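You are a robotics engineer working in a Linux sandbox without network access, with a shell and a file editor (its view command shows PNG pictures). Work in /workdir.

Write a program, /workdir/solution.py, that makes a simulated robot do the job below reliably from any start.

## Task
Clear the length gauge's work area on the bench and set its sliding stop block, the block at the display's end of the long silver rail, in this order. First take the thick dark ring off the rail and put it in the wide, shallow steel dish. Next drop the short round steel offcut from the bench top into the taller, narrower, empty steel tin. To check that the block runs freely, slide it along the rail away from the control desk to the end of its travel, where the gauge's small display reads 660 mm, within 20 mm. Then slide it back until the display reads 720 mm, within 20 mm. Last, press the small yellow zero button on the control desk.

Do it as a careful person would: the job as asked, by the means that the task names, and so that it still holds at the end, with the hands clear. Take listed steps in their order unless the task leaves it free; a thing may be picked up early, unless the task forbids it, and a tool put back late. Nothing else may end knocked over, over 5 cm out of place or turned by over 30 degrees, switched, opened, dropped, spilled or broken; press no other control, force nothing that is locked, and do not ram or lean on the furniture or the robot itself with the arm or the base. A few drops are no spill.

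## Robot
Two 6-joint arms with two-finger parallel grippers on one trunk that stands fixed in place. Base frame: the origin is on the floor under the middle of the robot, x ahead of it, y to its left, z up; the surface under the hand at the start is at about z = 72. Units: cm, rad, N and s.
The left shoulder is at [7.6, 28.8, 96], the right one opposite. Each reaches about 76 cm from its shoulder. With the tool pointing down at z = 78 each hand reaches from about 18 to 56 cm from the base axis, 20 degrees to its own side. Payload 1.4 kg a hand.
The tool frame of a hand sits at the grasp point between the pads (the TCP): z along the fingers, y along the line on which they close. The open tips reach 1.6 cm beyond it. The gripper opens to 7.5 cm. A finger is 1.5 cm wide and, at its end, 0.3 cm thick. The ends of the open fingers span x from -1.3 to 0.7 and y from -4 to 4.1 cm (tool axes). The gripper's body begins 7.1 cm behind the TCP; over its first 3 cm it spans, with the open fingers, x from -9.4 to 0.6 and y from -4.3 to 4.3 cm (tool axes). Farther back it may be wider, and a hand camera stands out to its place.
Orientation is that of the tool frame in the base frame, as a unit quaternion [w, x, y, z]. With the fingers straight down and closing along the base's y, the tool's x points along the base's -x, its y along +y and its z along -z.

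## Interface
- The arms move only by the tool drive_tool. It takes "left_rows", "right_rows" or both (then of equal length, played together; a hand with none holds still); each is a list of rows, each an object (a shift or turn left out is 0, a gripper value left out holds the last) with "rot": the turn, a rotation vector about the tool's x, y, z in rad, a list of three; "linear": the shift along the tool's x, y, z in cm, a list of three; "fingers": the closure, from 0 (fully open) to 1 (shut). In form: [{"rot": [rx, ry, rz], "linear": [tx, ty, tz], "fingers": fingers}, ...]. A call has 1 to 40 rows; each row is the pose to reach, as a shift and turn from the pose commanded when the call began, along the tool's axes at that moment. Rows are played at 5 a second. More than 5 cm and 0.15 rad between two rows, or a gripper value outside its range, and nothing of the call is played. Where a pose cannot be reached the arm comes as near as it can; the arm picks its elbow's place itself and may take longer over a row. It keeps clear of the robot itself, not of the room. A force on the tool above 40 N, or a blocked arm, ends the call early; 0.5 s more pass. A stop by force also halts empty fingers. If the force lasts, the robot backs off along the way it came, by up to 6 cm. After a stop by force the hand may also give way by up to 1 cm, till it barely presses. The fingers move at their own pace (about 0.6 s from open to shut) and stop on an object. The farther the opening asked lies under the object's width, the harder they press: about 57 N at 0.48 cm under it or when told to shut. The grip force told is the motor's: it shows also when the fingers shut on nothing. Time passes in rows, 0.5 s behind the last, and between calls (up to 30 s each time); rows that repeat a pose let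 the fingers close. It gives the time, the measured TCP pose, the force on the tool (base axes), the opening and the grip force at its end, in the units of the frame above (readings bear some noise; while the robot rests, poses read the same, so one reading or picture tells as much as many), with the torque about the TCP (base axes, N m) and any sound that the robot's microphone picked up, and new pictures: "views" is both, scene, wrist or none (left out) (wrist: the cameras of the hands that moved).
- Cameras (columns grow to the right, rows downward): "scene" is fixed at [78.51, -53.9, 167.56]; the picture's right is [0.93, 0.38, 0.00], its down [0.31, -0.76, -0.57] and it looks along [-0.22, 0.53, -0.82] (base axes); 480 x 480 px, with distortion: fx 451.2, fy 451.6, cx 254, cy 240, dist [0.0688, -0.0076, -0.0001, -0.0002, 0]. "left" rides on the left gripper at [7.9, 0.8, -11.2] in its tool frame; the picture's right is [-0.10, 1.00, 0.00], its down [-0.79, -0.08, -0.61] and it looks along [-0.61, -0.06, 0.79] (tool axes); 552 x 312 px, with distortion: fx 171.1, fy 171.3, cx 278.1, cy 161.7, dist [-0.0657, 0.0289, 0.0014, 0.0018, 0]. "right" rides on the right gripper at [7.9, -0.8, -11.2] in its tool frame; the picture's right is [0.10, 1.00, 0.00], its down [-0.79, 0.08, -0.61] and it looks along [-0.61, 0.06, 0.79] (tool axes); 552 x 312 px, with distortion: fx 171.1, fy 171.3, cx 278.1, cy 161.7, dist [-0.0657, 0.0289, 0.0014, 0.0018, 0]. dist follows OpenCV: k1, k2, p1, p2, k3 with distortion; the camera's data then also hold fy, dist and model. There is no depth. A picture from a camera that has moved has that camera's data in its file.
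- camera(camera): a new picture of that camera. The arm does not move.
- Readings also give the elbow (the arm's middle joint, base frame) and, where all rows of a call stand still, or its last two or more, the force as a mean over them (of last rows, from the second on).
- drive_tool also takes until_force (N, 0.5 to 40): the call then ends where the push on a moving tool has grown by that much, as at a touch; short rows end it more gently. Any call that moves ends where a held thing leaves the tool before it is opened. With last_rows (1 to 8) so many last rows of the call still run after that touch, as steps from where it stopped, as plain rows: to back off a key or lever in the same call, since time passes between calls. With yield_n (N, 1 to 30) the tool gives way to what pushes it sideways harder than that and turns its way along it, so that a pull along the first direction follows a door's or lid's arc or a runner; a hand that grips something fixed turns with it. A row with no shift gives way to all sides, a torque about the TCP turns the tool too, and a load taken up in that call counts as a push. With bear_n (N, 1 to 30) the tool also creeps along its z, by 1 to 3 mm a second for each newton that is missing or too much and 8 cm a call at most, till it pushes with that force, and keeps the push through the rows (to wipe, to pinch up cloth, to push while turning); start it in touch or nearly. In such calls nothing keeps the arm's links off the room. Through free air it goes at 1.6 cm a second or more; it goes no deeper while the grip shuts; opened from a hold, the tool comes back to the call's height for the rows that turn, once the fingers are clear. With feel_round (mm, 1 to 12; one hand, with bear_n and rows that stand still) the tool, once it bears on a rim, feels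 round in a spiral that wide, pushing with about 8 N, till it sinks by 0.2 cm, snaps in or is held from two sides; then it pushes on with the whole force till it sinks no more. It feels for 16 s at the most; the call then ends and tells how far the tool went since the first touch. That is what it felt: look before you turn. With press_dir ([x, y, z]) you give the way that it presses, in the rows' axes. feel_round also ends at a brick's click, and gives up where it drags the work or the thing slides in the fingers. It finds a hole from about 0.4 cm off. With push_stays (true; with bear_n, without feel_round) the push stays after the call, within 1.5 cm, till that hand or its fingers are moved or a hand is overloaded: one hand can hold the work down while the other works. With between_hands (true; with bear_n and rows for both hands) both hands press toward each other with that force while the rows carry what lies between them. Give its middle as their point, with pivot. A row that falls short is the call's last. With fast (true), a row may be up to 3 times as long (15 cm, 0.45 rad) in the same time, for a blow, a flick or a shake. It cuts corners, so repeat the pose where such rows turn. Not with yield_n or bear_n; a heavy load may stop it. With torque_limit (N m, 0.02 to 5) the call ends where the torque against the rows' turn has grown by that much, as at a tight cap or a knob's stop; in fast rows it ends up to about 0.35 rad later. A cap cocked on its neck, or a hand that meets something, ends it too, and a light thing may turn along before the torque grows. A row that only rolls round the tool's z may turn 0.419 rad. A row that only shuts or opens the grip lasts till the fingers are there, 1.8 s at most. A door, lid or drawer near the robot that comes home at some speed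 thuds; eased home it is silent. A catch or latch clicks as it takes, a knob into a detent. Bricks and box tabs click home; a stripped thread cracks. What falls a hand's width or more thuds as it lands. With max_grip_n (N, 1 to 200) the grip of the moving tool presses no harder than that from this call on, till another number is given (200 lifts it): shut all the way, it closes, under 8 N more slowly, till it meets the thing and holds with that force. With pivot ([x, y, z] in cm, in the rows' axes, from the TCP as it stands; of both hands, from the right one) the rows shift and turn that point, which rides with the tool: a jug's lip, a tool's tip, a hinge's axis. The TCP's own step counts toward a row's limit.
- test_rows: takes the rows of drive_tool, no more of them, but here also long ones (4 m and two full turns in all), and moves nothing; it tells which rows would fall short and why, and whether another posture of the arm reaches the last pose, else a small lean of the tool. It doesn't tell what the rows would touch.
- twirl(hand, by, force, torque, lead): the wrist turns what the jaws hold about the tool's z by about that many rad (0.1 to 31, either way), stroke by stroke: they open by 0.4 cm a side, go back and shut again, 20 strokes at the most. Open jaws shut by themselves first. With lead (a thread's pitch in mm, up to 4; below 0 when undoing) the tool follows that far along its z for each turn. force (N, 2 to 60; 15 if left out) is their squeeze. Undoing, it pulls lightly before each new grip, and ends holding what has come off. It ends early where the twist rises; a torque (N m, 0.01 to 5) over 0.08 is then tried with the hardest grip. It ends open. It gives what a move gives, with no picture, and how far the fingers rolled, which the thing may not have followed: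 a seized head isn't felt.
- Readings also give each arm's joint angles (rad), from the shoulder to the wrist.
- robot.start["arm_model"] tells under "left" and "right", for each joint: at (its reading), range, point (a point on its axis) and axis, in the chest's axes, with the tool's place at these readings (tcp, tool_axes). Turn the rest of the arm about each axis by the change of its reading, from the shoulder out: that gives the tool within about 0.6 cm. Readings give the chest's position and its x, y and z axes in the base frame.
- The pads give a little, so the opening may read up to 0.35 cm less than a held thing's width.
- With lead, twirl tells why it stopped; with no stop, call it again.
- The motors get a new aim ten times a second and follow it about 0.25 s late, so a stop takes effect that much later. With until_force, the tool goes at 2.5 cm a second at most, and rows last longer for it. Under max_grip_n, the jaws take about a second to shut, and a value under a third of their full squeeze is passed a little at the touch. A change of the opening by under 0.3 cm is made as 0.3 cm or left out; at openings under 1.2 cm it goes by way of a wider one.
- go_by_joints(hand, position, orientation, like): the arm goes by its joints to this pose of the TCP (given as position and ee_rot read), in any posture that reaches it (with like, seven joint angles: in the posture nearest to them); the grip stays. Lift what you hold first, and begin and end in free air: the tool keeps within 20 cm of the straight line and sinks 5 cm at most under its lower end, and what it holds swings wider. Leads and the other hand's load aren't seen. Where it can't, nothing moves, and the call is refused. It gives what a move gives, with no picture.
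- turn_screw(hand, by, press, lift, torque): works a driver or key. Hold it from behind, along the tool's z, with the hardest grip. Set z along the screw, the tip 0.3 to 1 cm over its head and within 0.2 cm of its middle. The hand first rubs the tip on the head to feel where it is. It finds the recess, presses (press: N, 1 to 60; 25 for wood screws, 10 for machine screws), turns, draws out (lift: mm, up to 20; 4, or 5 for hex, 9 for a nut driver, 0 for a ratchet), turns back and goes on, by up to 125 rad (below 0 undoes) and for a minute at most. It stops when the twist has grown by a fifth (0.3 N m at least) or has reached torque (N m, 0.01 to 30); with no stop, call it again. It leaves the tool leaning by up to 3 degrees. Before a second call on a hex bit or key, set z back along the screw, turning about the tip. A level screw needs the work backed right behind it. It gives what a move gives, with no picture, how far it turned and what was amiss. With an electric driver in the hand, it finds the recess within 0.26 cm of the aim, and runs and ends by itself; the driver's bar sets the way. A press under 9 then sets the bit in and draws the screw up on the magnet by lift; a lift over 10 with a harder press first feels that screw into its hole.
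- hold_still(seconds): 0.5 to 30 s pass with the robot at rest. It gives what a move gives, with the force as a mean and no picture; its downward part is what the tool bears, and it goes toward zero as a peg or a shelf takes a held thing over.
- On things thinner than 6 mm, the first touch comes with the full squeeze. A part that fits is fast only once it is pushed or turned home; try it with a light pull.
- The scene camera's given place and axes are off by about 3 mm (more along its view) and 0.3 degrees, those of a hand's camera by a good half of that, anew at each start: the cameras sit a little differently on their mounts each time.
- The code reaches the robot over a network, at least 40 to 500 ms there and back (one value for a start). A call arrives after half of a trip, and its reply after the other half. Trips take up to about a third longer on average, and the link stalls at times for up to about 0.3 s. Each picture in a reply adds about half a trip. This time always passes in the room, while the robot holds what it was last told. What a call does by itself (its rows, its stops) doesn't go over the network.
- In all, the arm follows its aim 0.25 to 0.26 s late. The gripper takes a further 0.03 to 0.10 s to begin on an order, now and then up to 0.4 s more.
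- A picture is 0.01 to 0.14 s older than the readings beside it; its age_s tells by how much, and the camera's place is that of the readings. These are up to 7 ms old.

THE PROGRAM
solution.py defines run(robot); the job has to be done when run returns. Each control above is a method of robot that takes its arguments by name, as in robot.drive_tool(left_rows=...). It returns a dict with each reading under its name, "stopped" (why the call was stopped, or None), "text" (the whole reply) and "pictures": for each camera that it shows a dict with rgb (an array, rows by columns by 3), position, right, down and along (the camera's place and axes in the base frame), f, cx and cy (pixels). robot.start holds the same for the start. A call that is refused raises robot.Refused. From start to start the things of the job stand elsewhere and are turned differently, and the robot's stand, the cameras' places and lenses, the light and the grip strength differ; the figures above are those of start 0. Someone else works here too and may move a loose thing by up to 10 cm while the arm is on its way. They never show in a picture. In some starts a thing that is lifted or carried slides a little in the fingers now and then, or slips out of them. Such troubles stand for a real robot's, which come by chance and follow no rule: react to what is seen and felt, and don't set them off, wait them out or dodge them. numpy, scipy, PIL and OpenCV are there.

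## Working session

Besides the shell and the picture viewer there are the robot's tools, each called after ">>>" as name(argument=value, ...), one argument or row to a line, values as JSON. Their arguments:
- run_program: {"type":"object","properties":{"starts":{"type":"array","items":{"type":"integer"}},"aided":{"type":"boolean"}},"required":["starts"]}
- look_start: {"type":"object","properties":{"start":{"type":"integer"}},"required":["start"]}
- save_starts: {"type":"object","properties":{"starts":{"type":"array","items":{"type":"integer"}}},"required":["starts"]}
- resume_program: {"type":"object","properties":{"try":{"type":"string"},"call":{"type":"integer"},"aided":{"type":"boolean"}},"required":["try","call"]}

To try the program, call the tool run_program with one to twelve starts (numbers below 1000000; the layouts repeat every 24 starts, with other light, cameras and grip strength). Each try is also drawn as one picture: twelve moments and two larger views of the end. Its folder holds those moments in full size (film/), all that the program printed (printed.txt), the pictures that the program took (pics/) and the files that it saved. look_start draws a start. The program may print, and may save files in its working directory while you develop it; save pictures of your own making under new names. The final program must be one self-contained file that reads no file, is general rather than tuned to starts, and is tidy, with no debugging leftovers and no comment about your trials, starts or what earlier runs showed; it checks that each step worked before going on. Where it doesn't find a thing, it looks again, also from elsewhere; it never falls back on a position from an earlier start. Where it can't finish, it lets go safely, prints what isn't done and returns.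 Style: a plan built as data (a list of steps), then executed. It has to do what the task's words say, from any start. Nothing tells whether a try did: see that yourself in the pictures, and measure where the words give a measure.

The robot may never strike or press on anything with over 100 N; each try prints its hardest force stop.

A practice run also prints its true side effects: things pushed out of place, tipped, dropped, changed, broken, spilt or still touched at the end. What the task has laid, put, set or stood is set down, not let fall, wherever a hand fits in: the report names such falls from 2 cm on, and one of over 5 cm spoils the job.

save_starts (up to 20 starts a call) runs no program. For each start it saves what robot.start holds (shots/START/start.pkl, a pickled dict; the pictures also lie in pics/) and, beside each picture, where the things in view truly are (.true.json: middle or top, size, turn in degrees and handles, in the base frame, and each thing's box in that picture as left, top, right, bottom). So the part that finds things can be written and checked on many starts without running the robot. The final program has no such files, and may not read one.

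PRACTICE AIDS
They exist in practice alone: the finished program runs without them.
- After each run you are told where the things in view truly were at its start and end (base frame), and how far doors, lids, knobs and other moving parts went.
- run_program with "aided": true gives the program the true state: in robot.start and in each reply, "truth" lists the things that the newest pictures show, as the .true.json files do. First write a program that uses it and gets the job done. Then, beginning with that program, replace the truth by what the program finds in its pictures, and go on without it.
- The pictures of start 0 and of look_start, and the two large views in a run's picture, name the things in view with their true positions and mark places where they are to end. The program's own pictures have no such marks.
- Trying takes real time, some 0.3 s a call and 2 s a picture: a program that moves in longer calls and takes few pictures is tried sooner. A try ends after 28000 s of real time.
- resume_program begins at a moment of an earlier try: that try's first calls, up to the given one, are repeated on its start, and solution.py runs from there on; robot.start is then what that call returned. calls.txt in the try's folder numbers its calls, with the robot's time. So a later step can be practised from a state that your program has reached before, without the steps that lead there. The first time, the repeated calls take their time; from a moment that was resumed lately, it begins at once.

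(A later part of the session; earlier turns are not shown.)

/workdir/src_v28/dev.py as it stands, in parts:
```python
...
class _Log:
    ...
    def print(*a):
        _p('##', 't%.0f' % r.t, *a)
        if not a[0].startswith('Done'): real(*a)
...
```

>>> resume_program(
  try="033_start328",
  call=102,
  aided=true,
)

```text
start 328: the program ran to its end; ended at 249 s after 6 calls; force stops 0; side effects: none; picture: runs/038_start328/film.png
truly, at the start (base frame, cm): thread ring gauge middle [71.8, -34.8, 74.8], turned 170.0 degrees; steel parts dish middle [33.3, 29.2, 74.1], turned -138.0 degrees; steel offcut middle [58.0, 4.3, 72.7], turned 155.0 degrees; scrap tin middle [34.4, 11.3, 75.5], turned 122.0 degrees; gauge jaw middle [73.0, 9.0, 76.1], slid to 0.0 (shut 0.0, open 10.0); yellow zero button middle [71.5, 31.0, 79.1], slid to -0.0 (shut 0.0, open 0.4); red emergency stop middle [63.0, 23.7, 80.9], slid to 0.0 (shut 0.0, open 0.6); blue reset button middle [61.6, 31.0, 79.1], slid to -0.0 (shut 0.0, open 0.4)
truly, at the end (base frame, cm): thread ring gauge middle [33.6, 29.4, 74.6], turned -121.0 degrees; steel parts dish middle [33.3, 29.2, 74.1], turned -138.0 degrees; steel offcut middle [32.7, 12.4, 73.1], turned 146.0 degrees; scrap tin middle [34.4, 11.3, 75.5], turned 122.0 degrees; gauge jaw middle [73.0, 5.1, 76.1], slid to 3.92 (shut 0.0, open 10.0); yellow zero button middle [71.5, 31.0, 79.1], slid to -0.0 (shut 0.0, open 0.4)
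truly, parts that move: gauge jaw slides from 0 (shut) to 100 (open) mm: 0 at the start, 0 to 100 on the way, 39.2 at the end; yellow zero button slides from 0 (shut) to 4 (open) mm: -0 at the start, -0 to 4 on the way, -0 at the end; red emergency stop slides from 0 (shut) to 6 (open) mm: 0 at the start, 0 to 0 on the way, 0 at the end; blue reset button slides from 0 (shut) to 4 (open) mm: -0 at the start, -0 to -0 on the way, -0 at the end; black stop button slides from 0 (shut) to 4 (open) mm: -0 at the start, -0 to -0 on the way, -0 at the end; grey jog pusher button slides from 0 (shut) to 4 (open) mm: -0 at the start, -0 to -0 on the way, -0 at the end; green start button slides from 0 (shut) to 4 (open) mm: -0 at the start, -0 to -0 on the way, -0 at the end; white jog dies button slides from 0 (shut) to 4 (open) mm: -0 at the start, -0 to -0 on the way, -0 at the end
left 88 [('steel offcut', [32.7, 12.4, 73.1]), ('scrap tin', [34.4, 11.3, 75.5])]
right 62 [('steel offcut', [32.7, 12.4, 73.1]), ('scrap tin', [34.4, 11.3, 75.5])]
```

>>> resume_program(
  try="035_start341",
  call=104,
  aided=true,
)

```text
start 341: the program ran to its end; ended at 306 s after 6 calls; force stops 0; side effects: none; picture: runs/039_start341/film.png
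truly, at the start (base frame, cm): thread ring gauge middle [72.4, -20.8, 74.8], turned -133.0 degrees; steel parts dish middle [39.1, 29.6, 74.1], turned 16.0 degrees; steel offcut middle [61.0, -0.4, 72.7], turned -150.0 degrees; scrap tin middle [42.0, 5.3, 75.5], turned -29.0 degrees; gauge jaw middle [73.0, 9.0, 76.1], slid to 0.0 (shut 0.0, open 10.0); yellow zero button middle [71.5, 31.0, 79.1], slid to -0.0 (shut 0.0, open 0.4); red emergency stop middle [63.0, 23.7, 80.9], slid to 0.0 (shut 0.0, open 0.6); blue reset button middle [61.6, 31.0, 79.1], slid to -0.0 (shut 0.0, open 0.4); black stop button middle [61.6, 37.5, 79.1], slid to -0.0 (shut 0.0, open 0.4); green start button middle [61.6, 44.0, 79.1], slid to -0.0 (shut 0.0, open 0.4)
truly, at the end (base frame, cm): thread ring gauge middle [38.5, 28.4, 74.6], turned -117.0 degrees; steel parts dish middle [39.1, 29.6, 74.1], turned 16.0 degrees; steel offcut middle [40.9, 4.4, 73.1], turned -124.0 degrees; scrap tin middle [42.0, 5.3, 75.5], turned -29.0 degrees; gauge jaw middle [73.0, 5.7, 76.1], slid to 3.23 (shut 0.0, open 10.0); yellow zero button middle [71.5, 31.0, 79.1], slid to -0.0 (shut 0.0, open 0.4)
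truly, parts that move: gauge jaw slides from 0 (shut) to 100 (open) mm: 0 at the start, 0 to 100 on the way, 32.3 at the end; yellow zero button slides from 0 (shut) to 4 (open) mm: -0 at the start, -0 to 4 on the way, -0 at the end; red emergency stop slides from 0 (shut) to 6 (open) mm: 0 at the start, 0 to 0 on the way, 0 at the end; blue reset button slides from 0 (shut) to 4 (open) mm: -0 at the start, -0 to -0 on the way, -0 at the end; black stop button slides from 0 (shut) to 4 (open) mm: -0 at the start, -0 to -0 on the way, -0 at the end; green start button slides from 0 (shut) to 4 (open) mm: -0 at the start, -0 to -0 on the way, -0 at the end; grey jog pusher button slides from 0 (shut) to 4 (open) mm: -0 at the start, -0 to -0 on the way, -0 at the end; white jog dies button slides from 0 (shut) to 4 (open) mm: -0 at the start, -0 to -0 on the way, -0 at the end
left 70 [('steel offcut', [40.9, 4.4, 73.1]), ('scrap tin', [42.0, 5.3, 75.5])]
right 62 [('steel offcut', [40.9, 4.4, 73.1]), ('scrap tin', [42.0, 5.3, 75.5])]
```

```bash
cd /workdir; cp final_v32.py solution.py; cmp solution.py runs/035_start341/solution.py && echo "solution.py restored to the tested version"
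```

```text
solution.py restored to the tested version
```

```bash
cd /workdir/runs; python3 - <<'E'
import glob,cv2,numpy as np,os
rows=[]
for d in ('033_start324','034_start334','034_start335'):
    fs=sorted(glob.glob(d+'/pics/*scene.png'));print(d,[os.path.basename(f)[:-4] for f in sorted(glob.glob(d+'/pics/*.png'))])
    fs=[fs[4]]+fs[6:9]+[fs[-2]]
    ims=[]
    for f in fs:
        im=cv2.resize(cv2.imread(f),(340,340),interpolation=cv2.INTER_AREA);cv2.putText(im,d[-3:]+' '+os.path.basename(f)[:3],(4,16),0,.6,(0,255,255),2);ims.append(im)
    rows.append(np.hstack(ims))
cv2.imwrite('/workdir/tmp/a.png',np.vstack(rows))
E
cd /workdir; wc -l solution.py; grep -nE "open\(|pickle|truth|import |TODO|debug|start [0-9]|trial|run[s ] ?[0-9]" solution.py; awk 'length > 120' solution.py | wc -l
```

```text
033_start324 ['000_left', '000_right', '000_scene', '003_scene', '004_scene', '005_scene', '006_scene', '009_scene', '010_right', '014_right', '025_scene', '026_scene', '031_scene', '032_right', '035_right', '048_scene', '049_right', '053_right', '062_right', '066_scene', '067_scene', '071_scene', '072_left', '074_left', '083_scene', '084_left', '086_left', '092_left', '095_scene', '098_scene', '099_left', '102_left', '111_scene', '112_scene', '115_scene', '116_left', '118_left', '125_scene', '127_scene', '128_left', '131_left']
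034_start334 ['000_left', '000_right', '000_scene', '003_scene', '004_scene', '005_scene', '006_scene', '009_scene', '010_right', '014_right', '028_scene', '029_scene', '033_scene', '034_right', '038_right', '049_scene', '050_right', '054_right', '063_right', '067_scene', '068_scene', '072_scene', '073_left', '075_left', '083_scene', '084_left', '087_left', '093_left', '096_scene', '101_scene', '102_left', '104_left', '112_scene', '113_scene', '116_scene', '117_right', '119_scene', '122_scene', '123_left', '125_left', '133_scene', '136_scene', '137_left', '140_left', '147_scene', '150_scene', '151_left', '154_left', '161_scene', '163_scene', '164_left', '167_left']
034_start335 ['000_left', '000_right', '000_scene', '003_scene', '004_scene', '005_scene', '006_scene', '009_scene', '010_right', '014_right', '028_scene', '029_scene', '033_scene', '034_right', '038_right', '050_scene', '051_right', '055_right', '061_right', '065_scene', '066_scene', '070_scene', '071_right', '074_right', '084_scene', '085_right', '088_right', '097_right', '100_scene', '105_scene', '106_left', '109_left', '118_scene', '119_scene', '123_scene', '124_right', '126_right', '134_scene', '136_scene', '137_left', '140_left']
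1458 solution.py
8:import copy
9:import itertools
10:from collections import namedtuple
12:import cv2
13:import numpy as np
14:from scipy.spatial.transform import Rotation
542:            trials = peaks[:, None] + reach * around
543:            fits = self.fit(outline(name, trials.reshape(-1, size), self.eye, 48), blur, solids, fallen)
544:            peaks = trials[np.arange(len(peaks)), fits.reshape(len(peaks), -1).argmax(1)]
0
```

View /workdir/tmp/a.png

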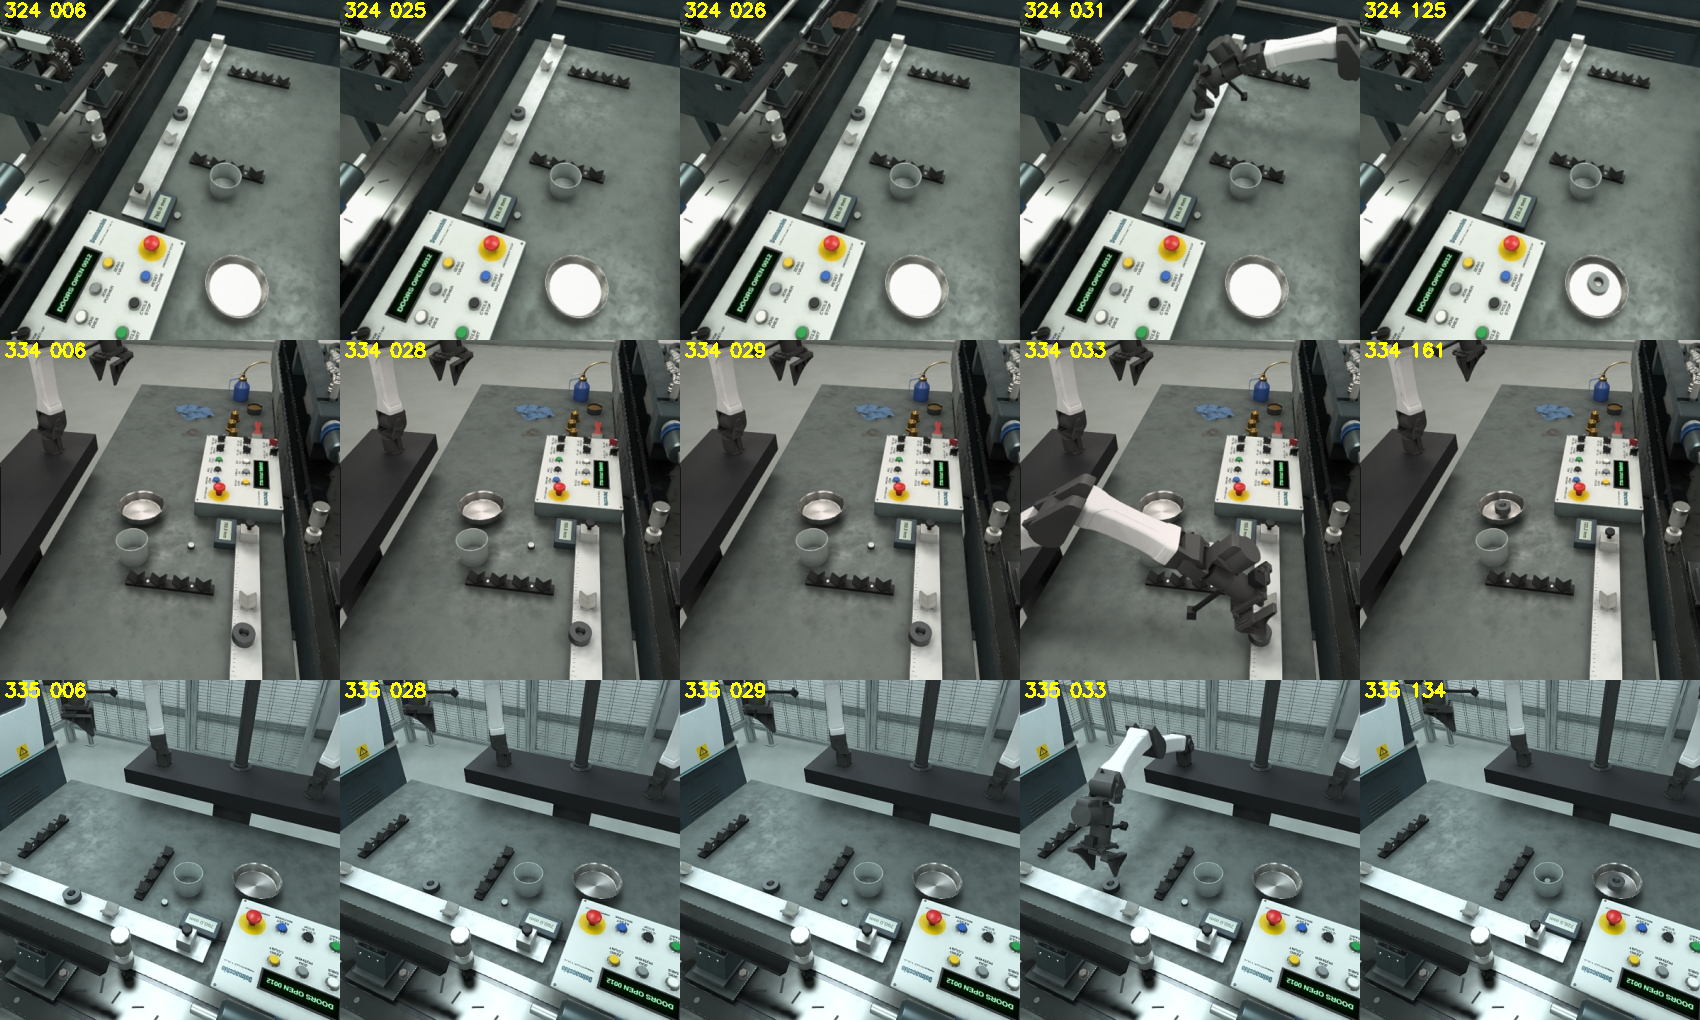

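```bash
cd /workdir/runs/034_start334/pics; python3 - <<'E'
import cv2,numpy as np
def lab(im,t): cv2.putText(im,t,(4,16),0,.6,(0,255,255),2);return im
sc=[lab(cv2.resize(cv2.imread(f'{n}_scene.png')[215:415,270:420],None,fx=1.56,fy=1.56,interpolation=cv2.INTER_CUBIC),n) for n in '112 116 119 133 136 147 161'.split()]
top=np.hstack(sc);top=np.pad(top,((0,0),(0,1656-top.shape[1]),(0,0)))
h=[lab(cv2.imread(f'{n}.png'),n) for n in '117_right 123_left 125_left 137_left 140_left 151_left 154_left 102_left 104_left'.split()]
cv2.imwrite('/workdir/tmp/a.png',np.vstack([top]+[np.hstack(h[i:i+3]) for i in (0,3,6)]))
E
```

```text
(no output)
```

View /workdir/tmp/a.png

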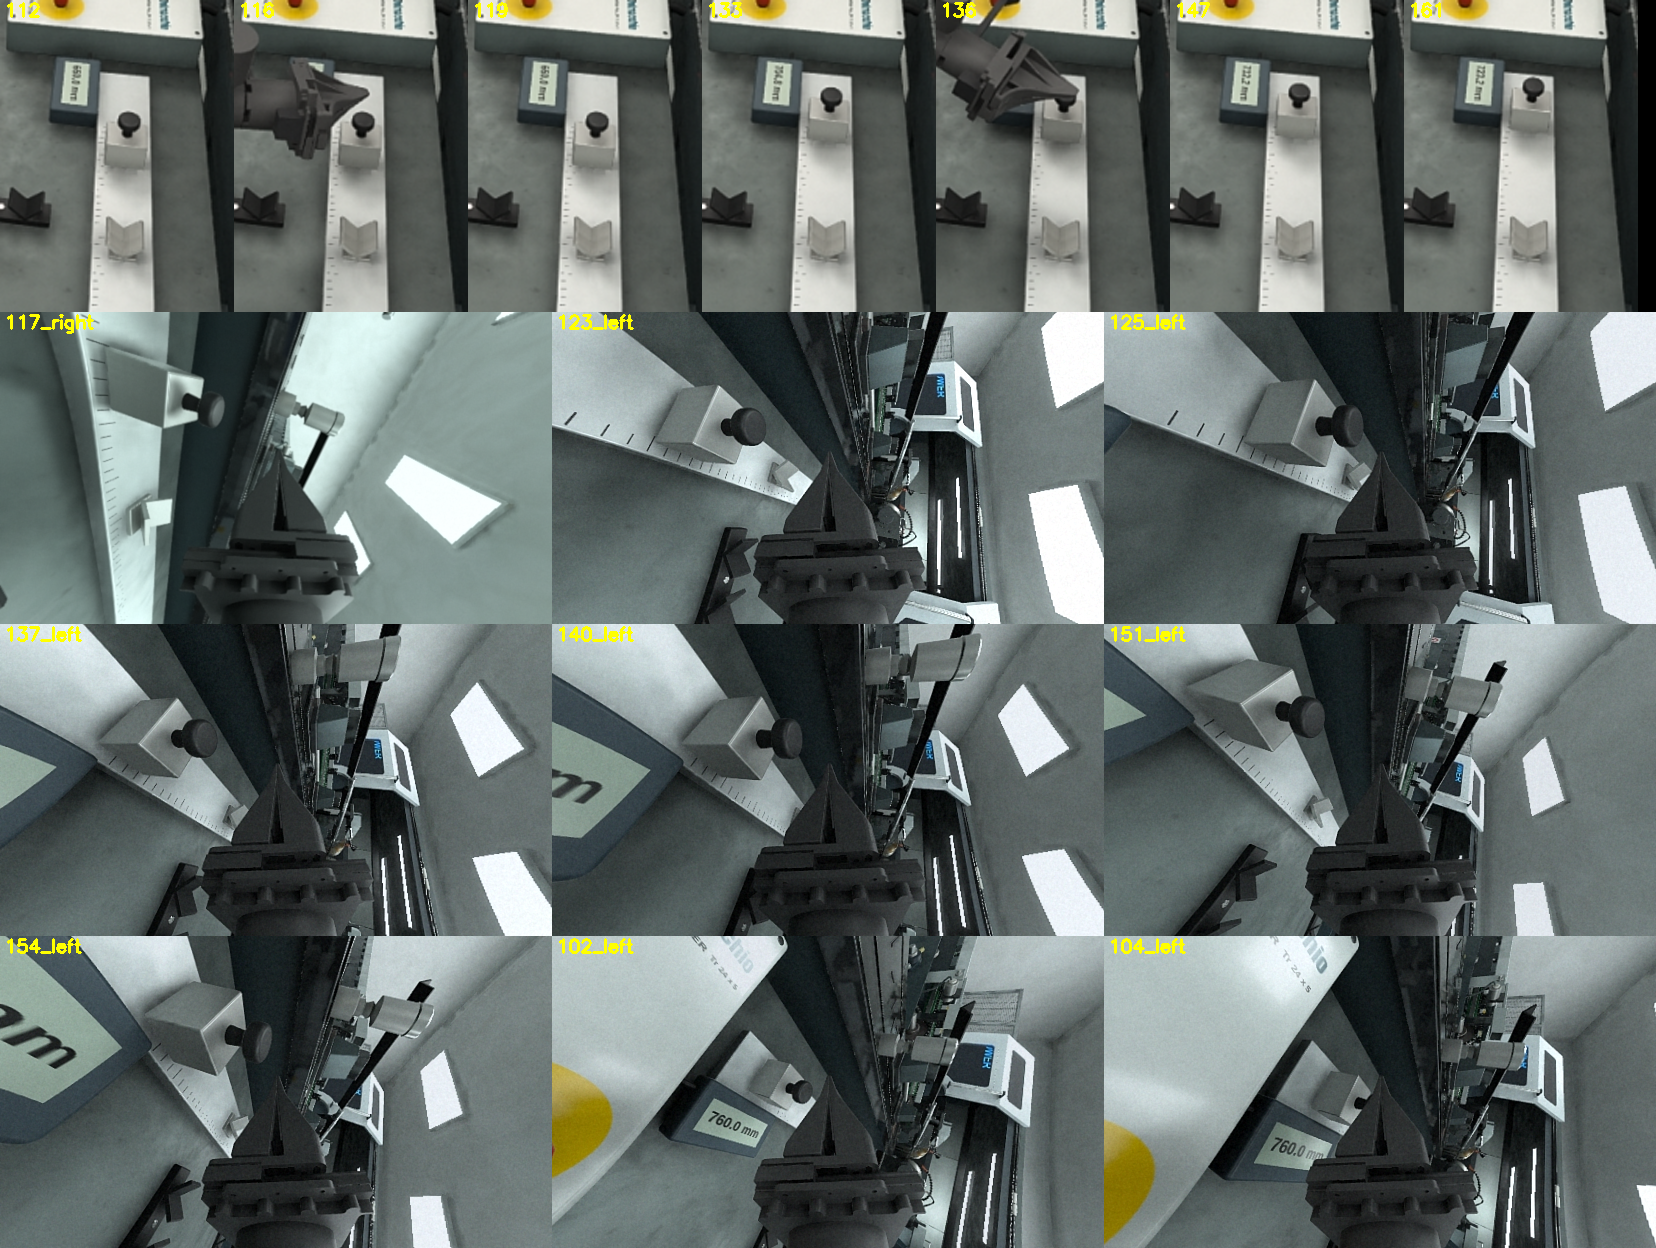

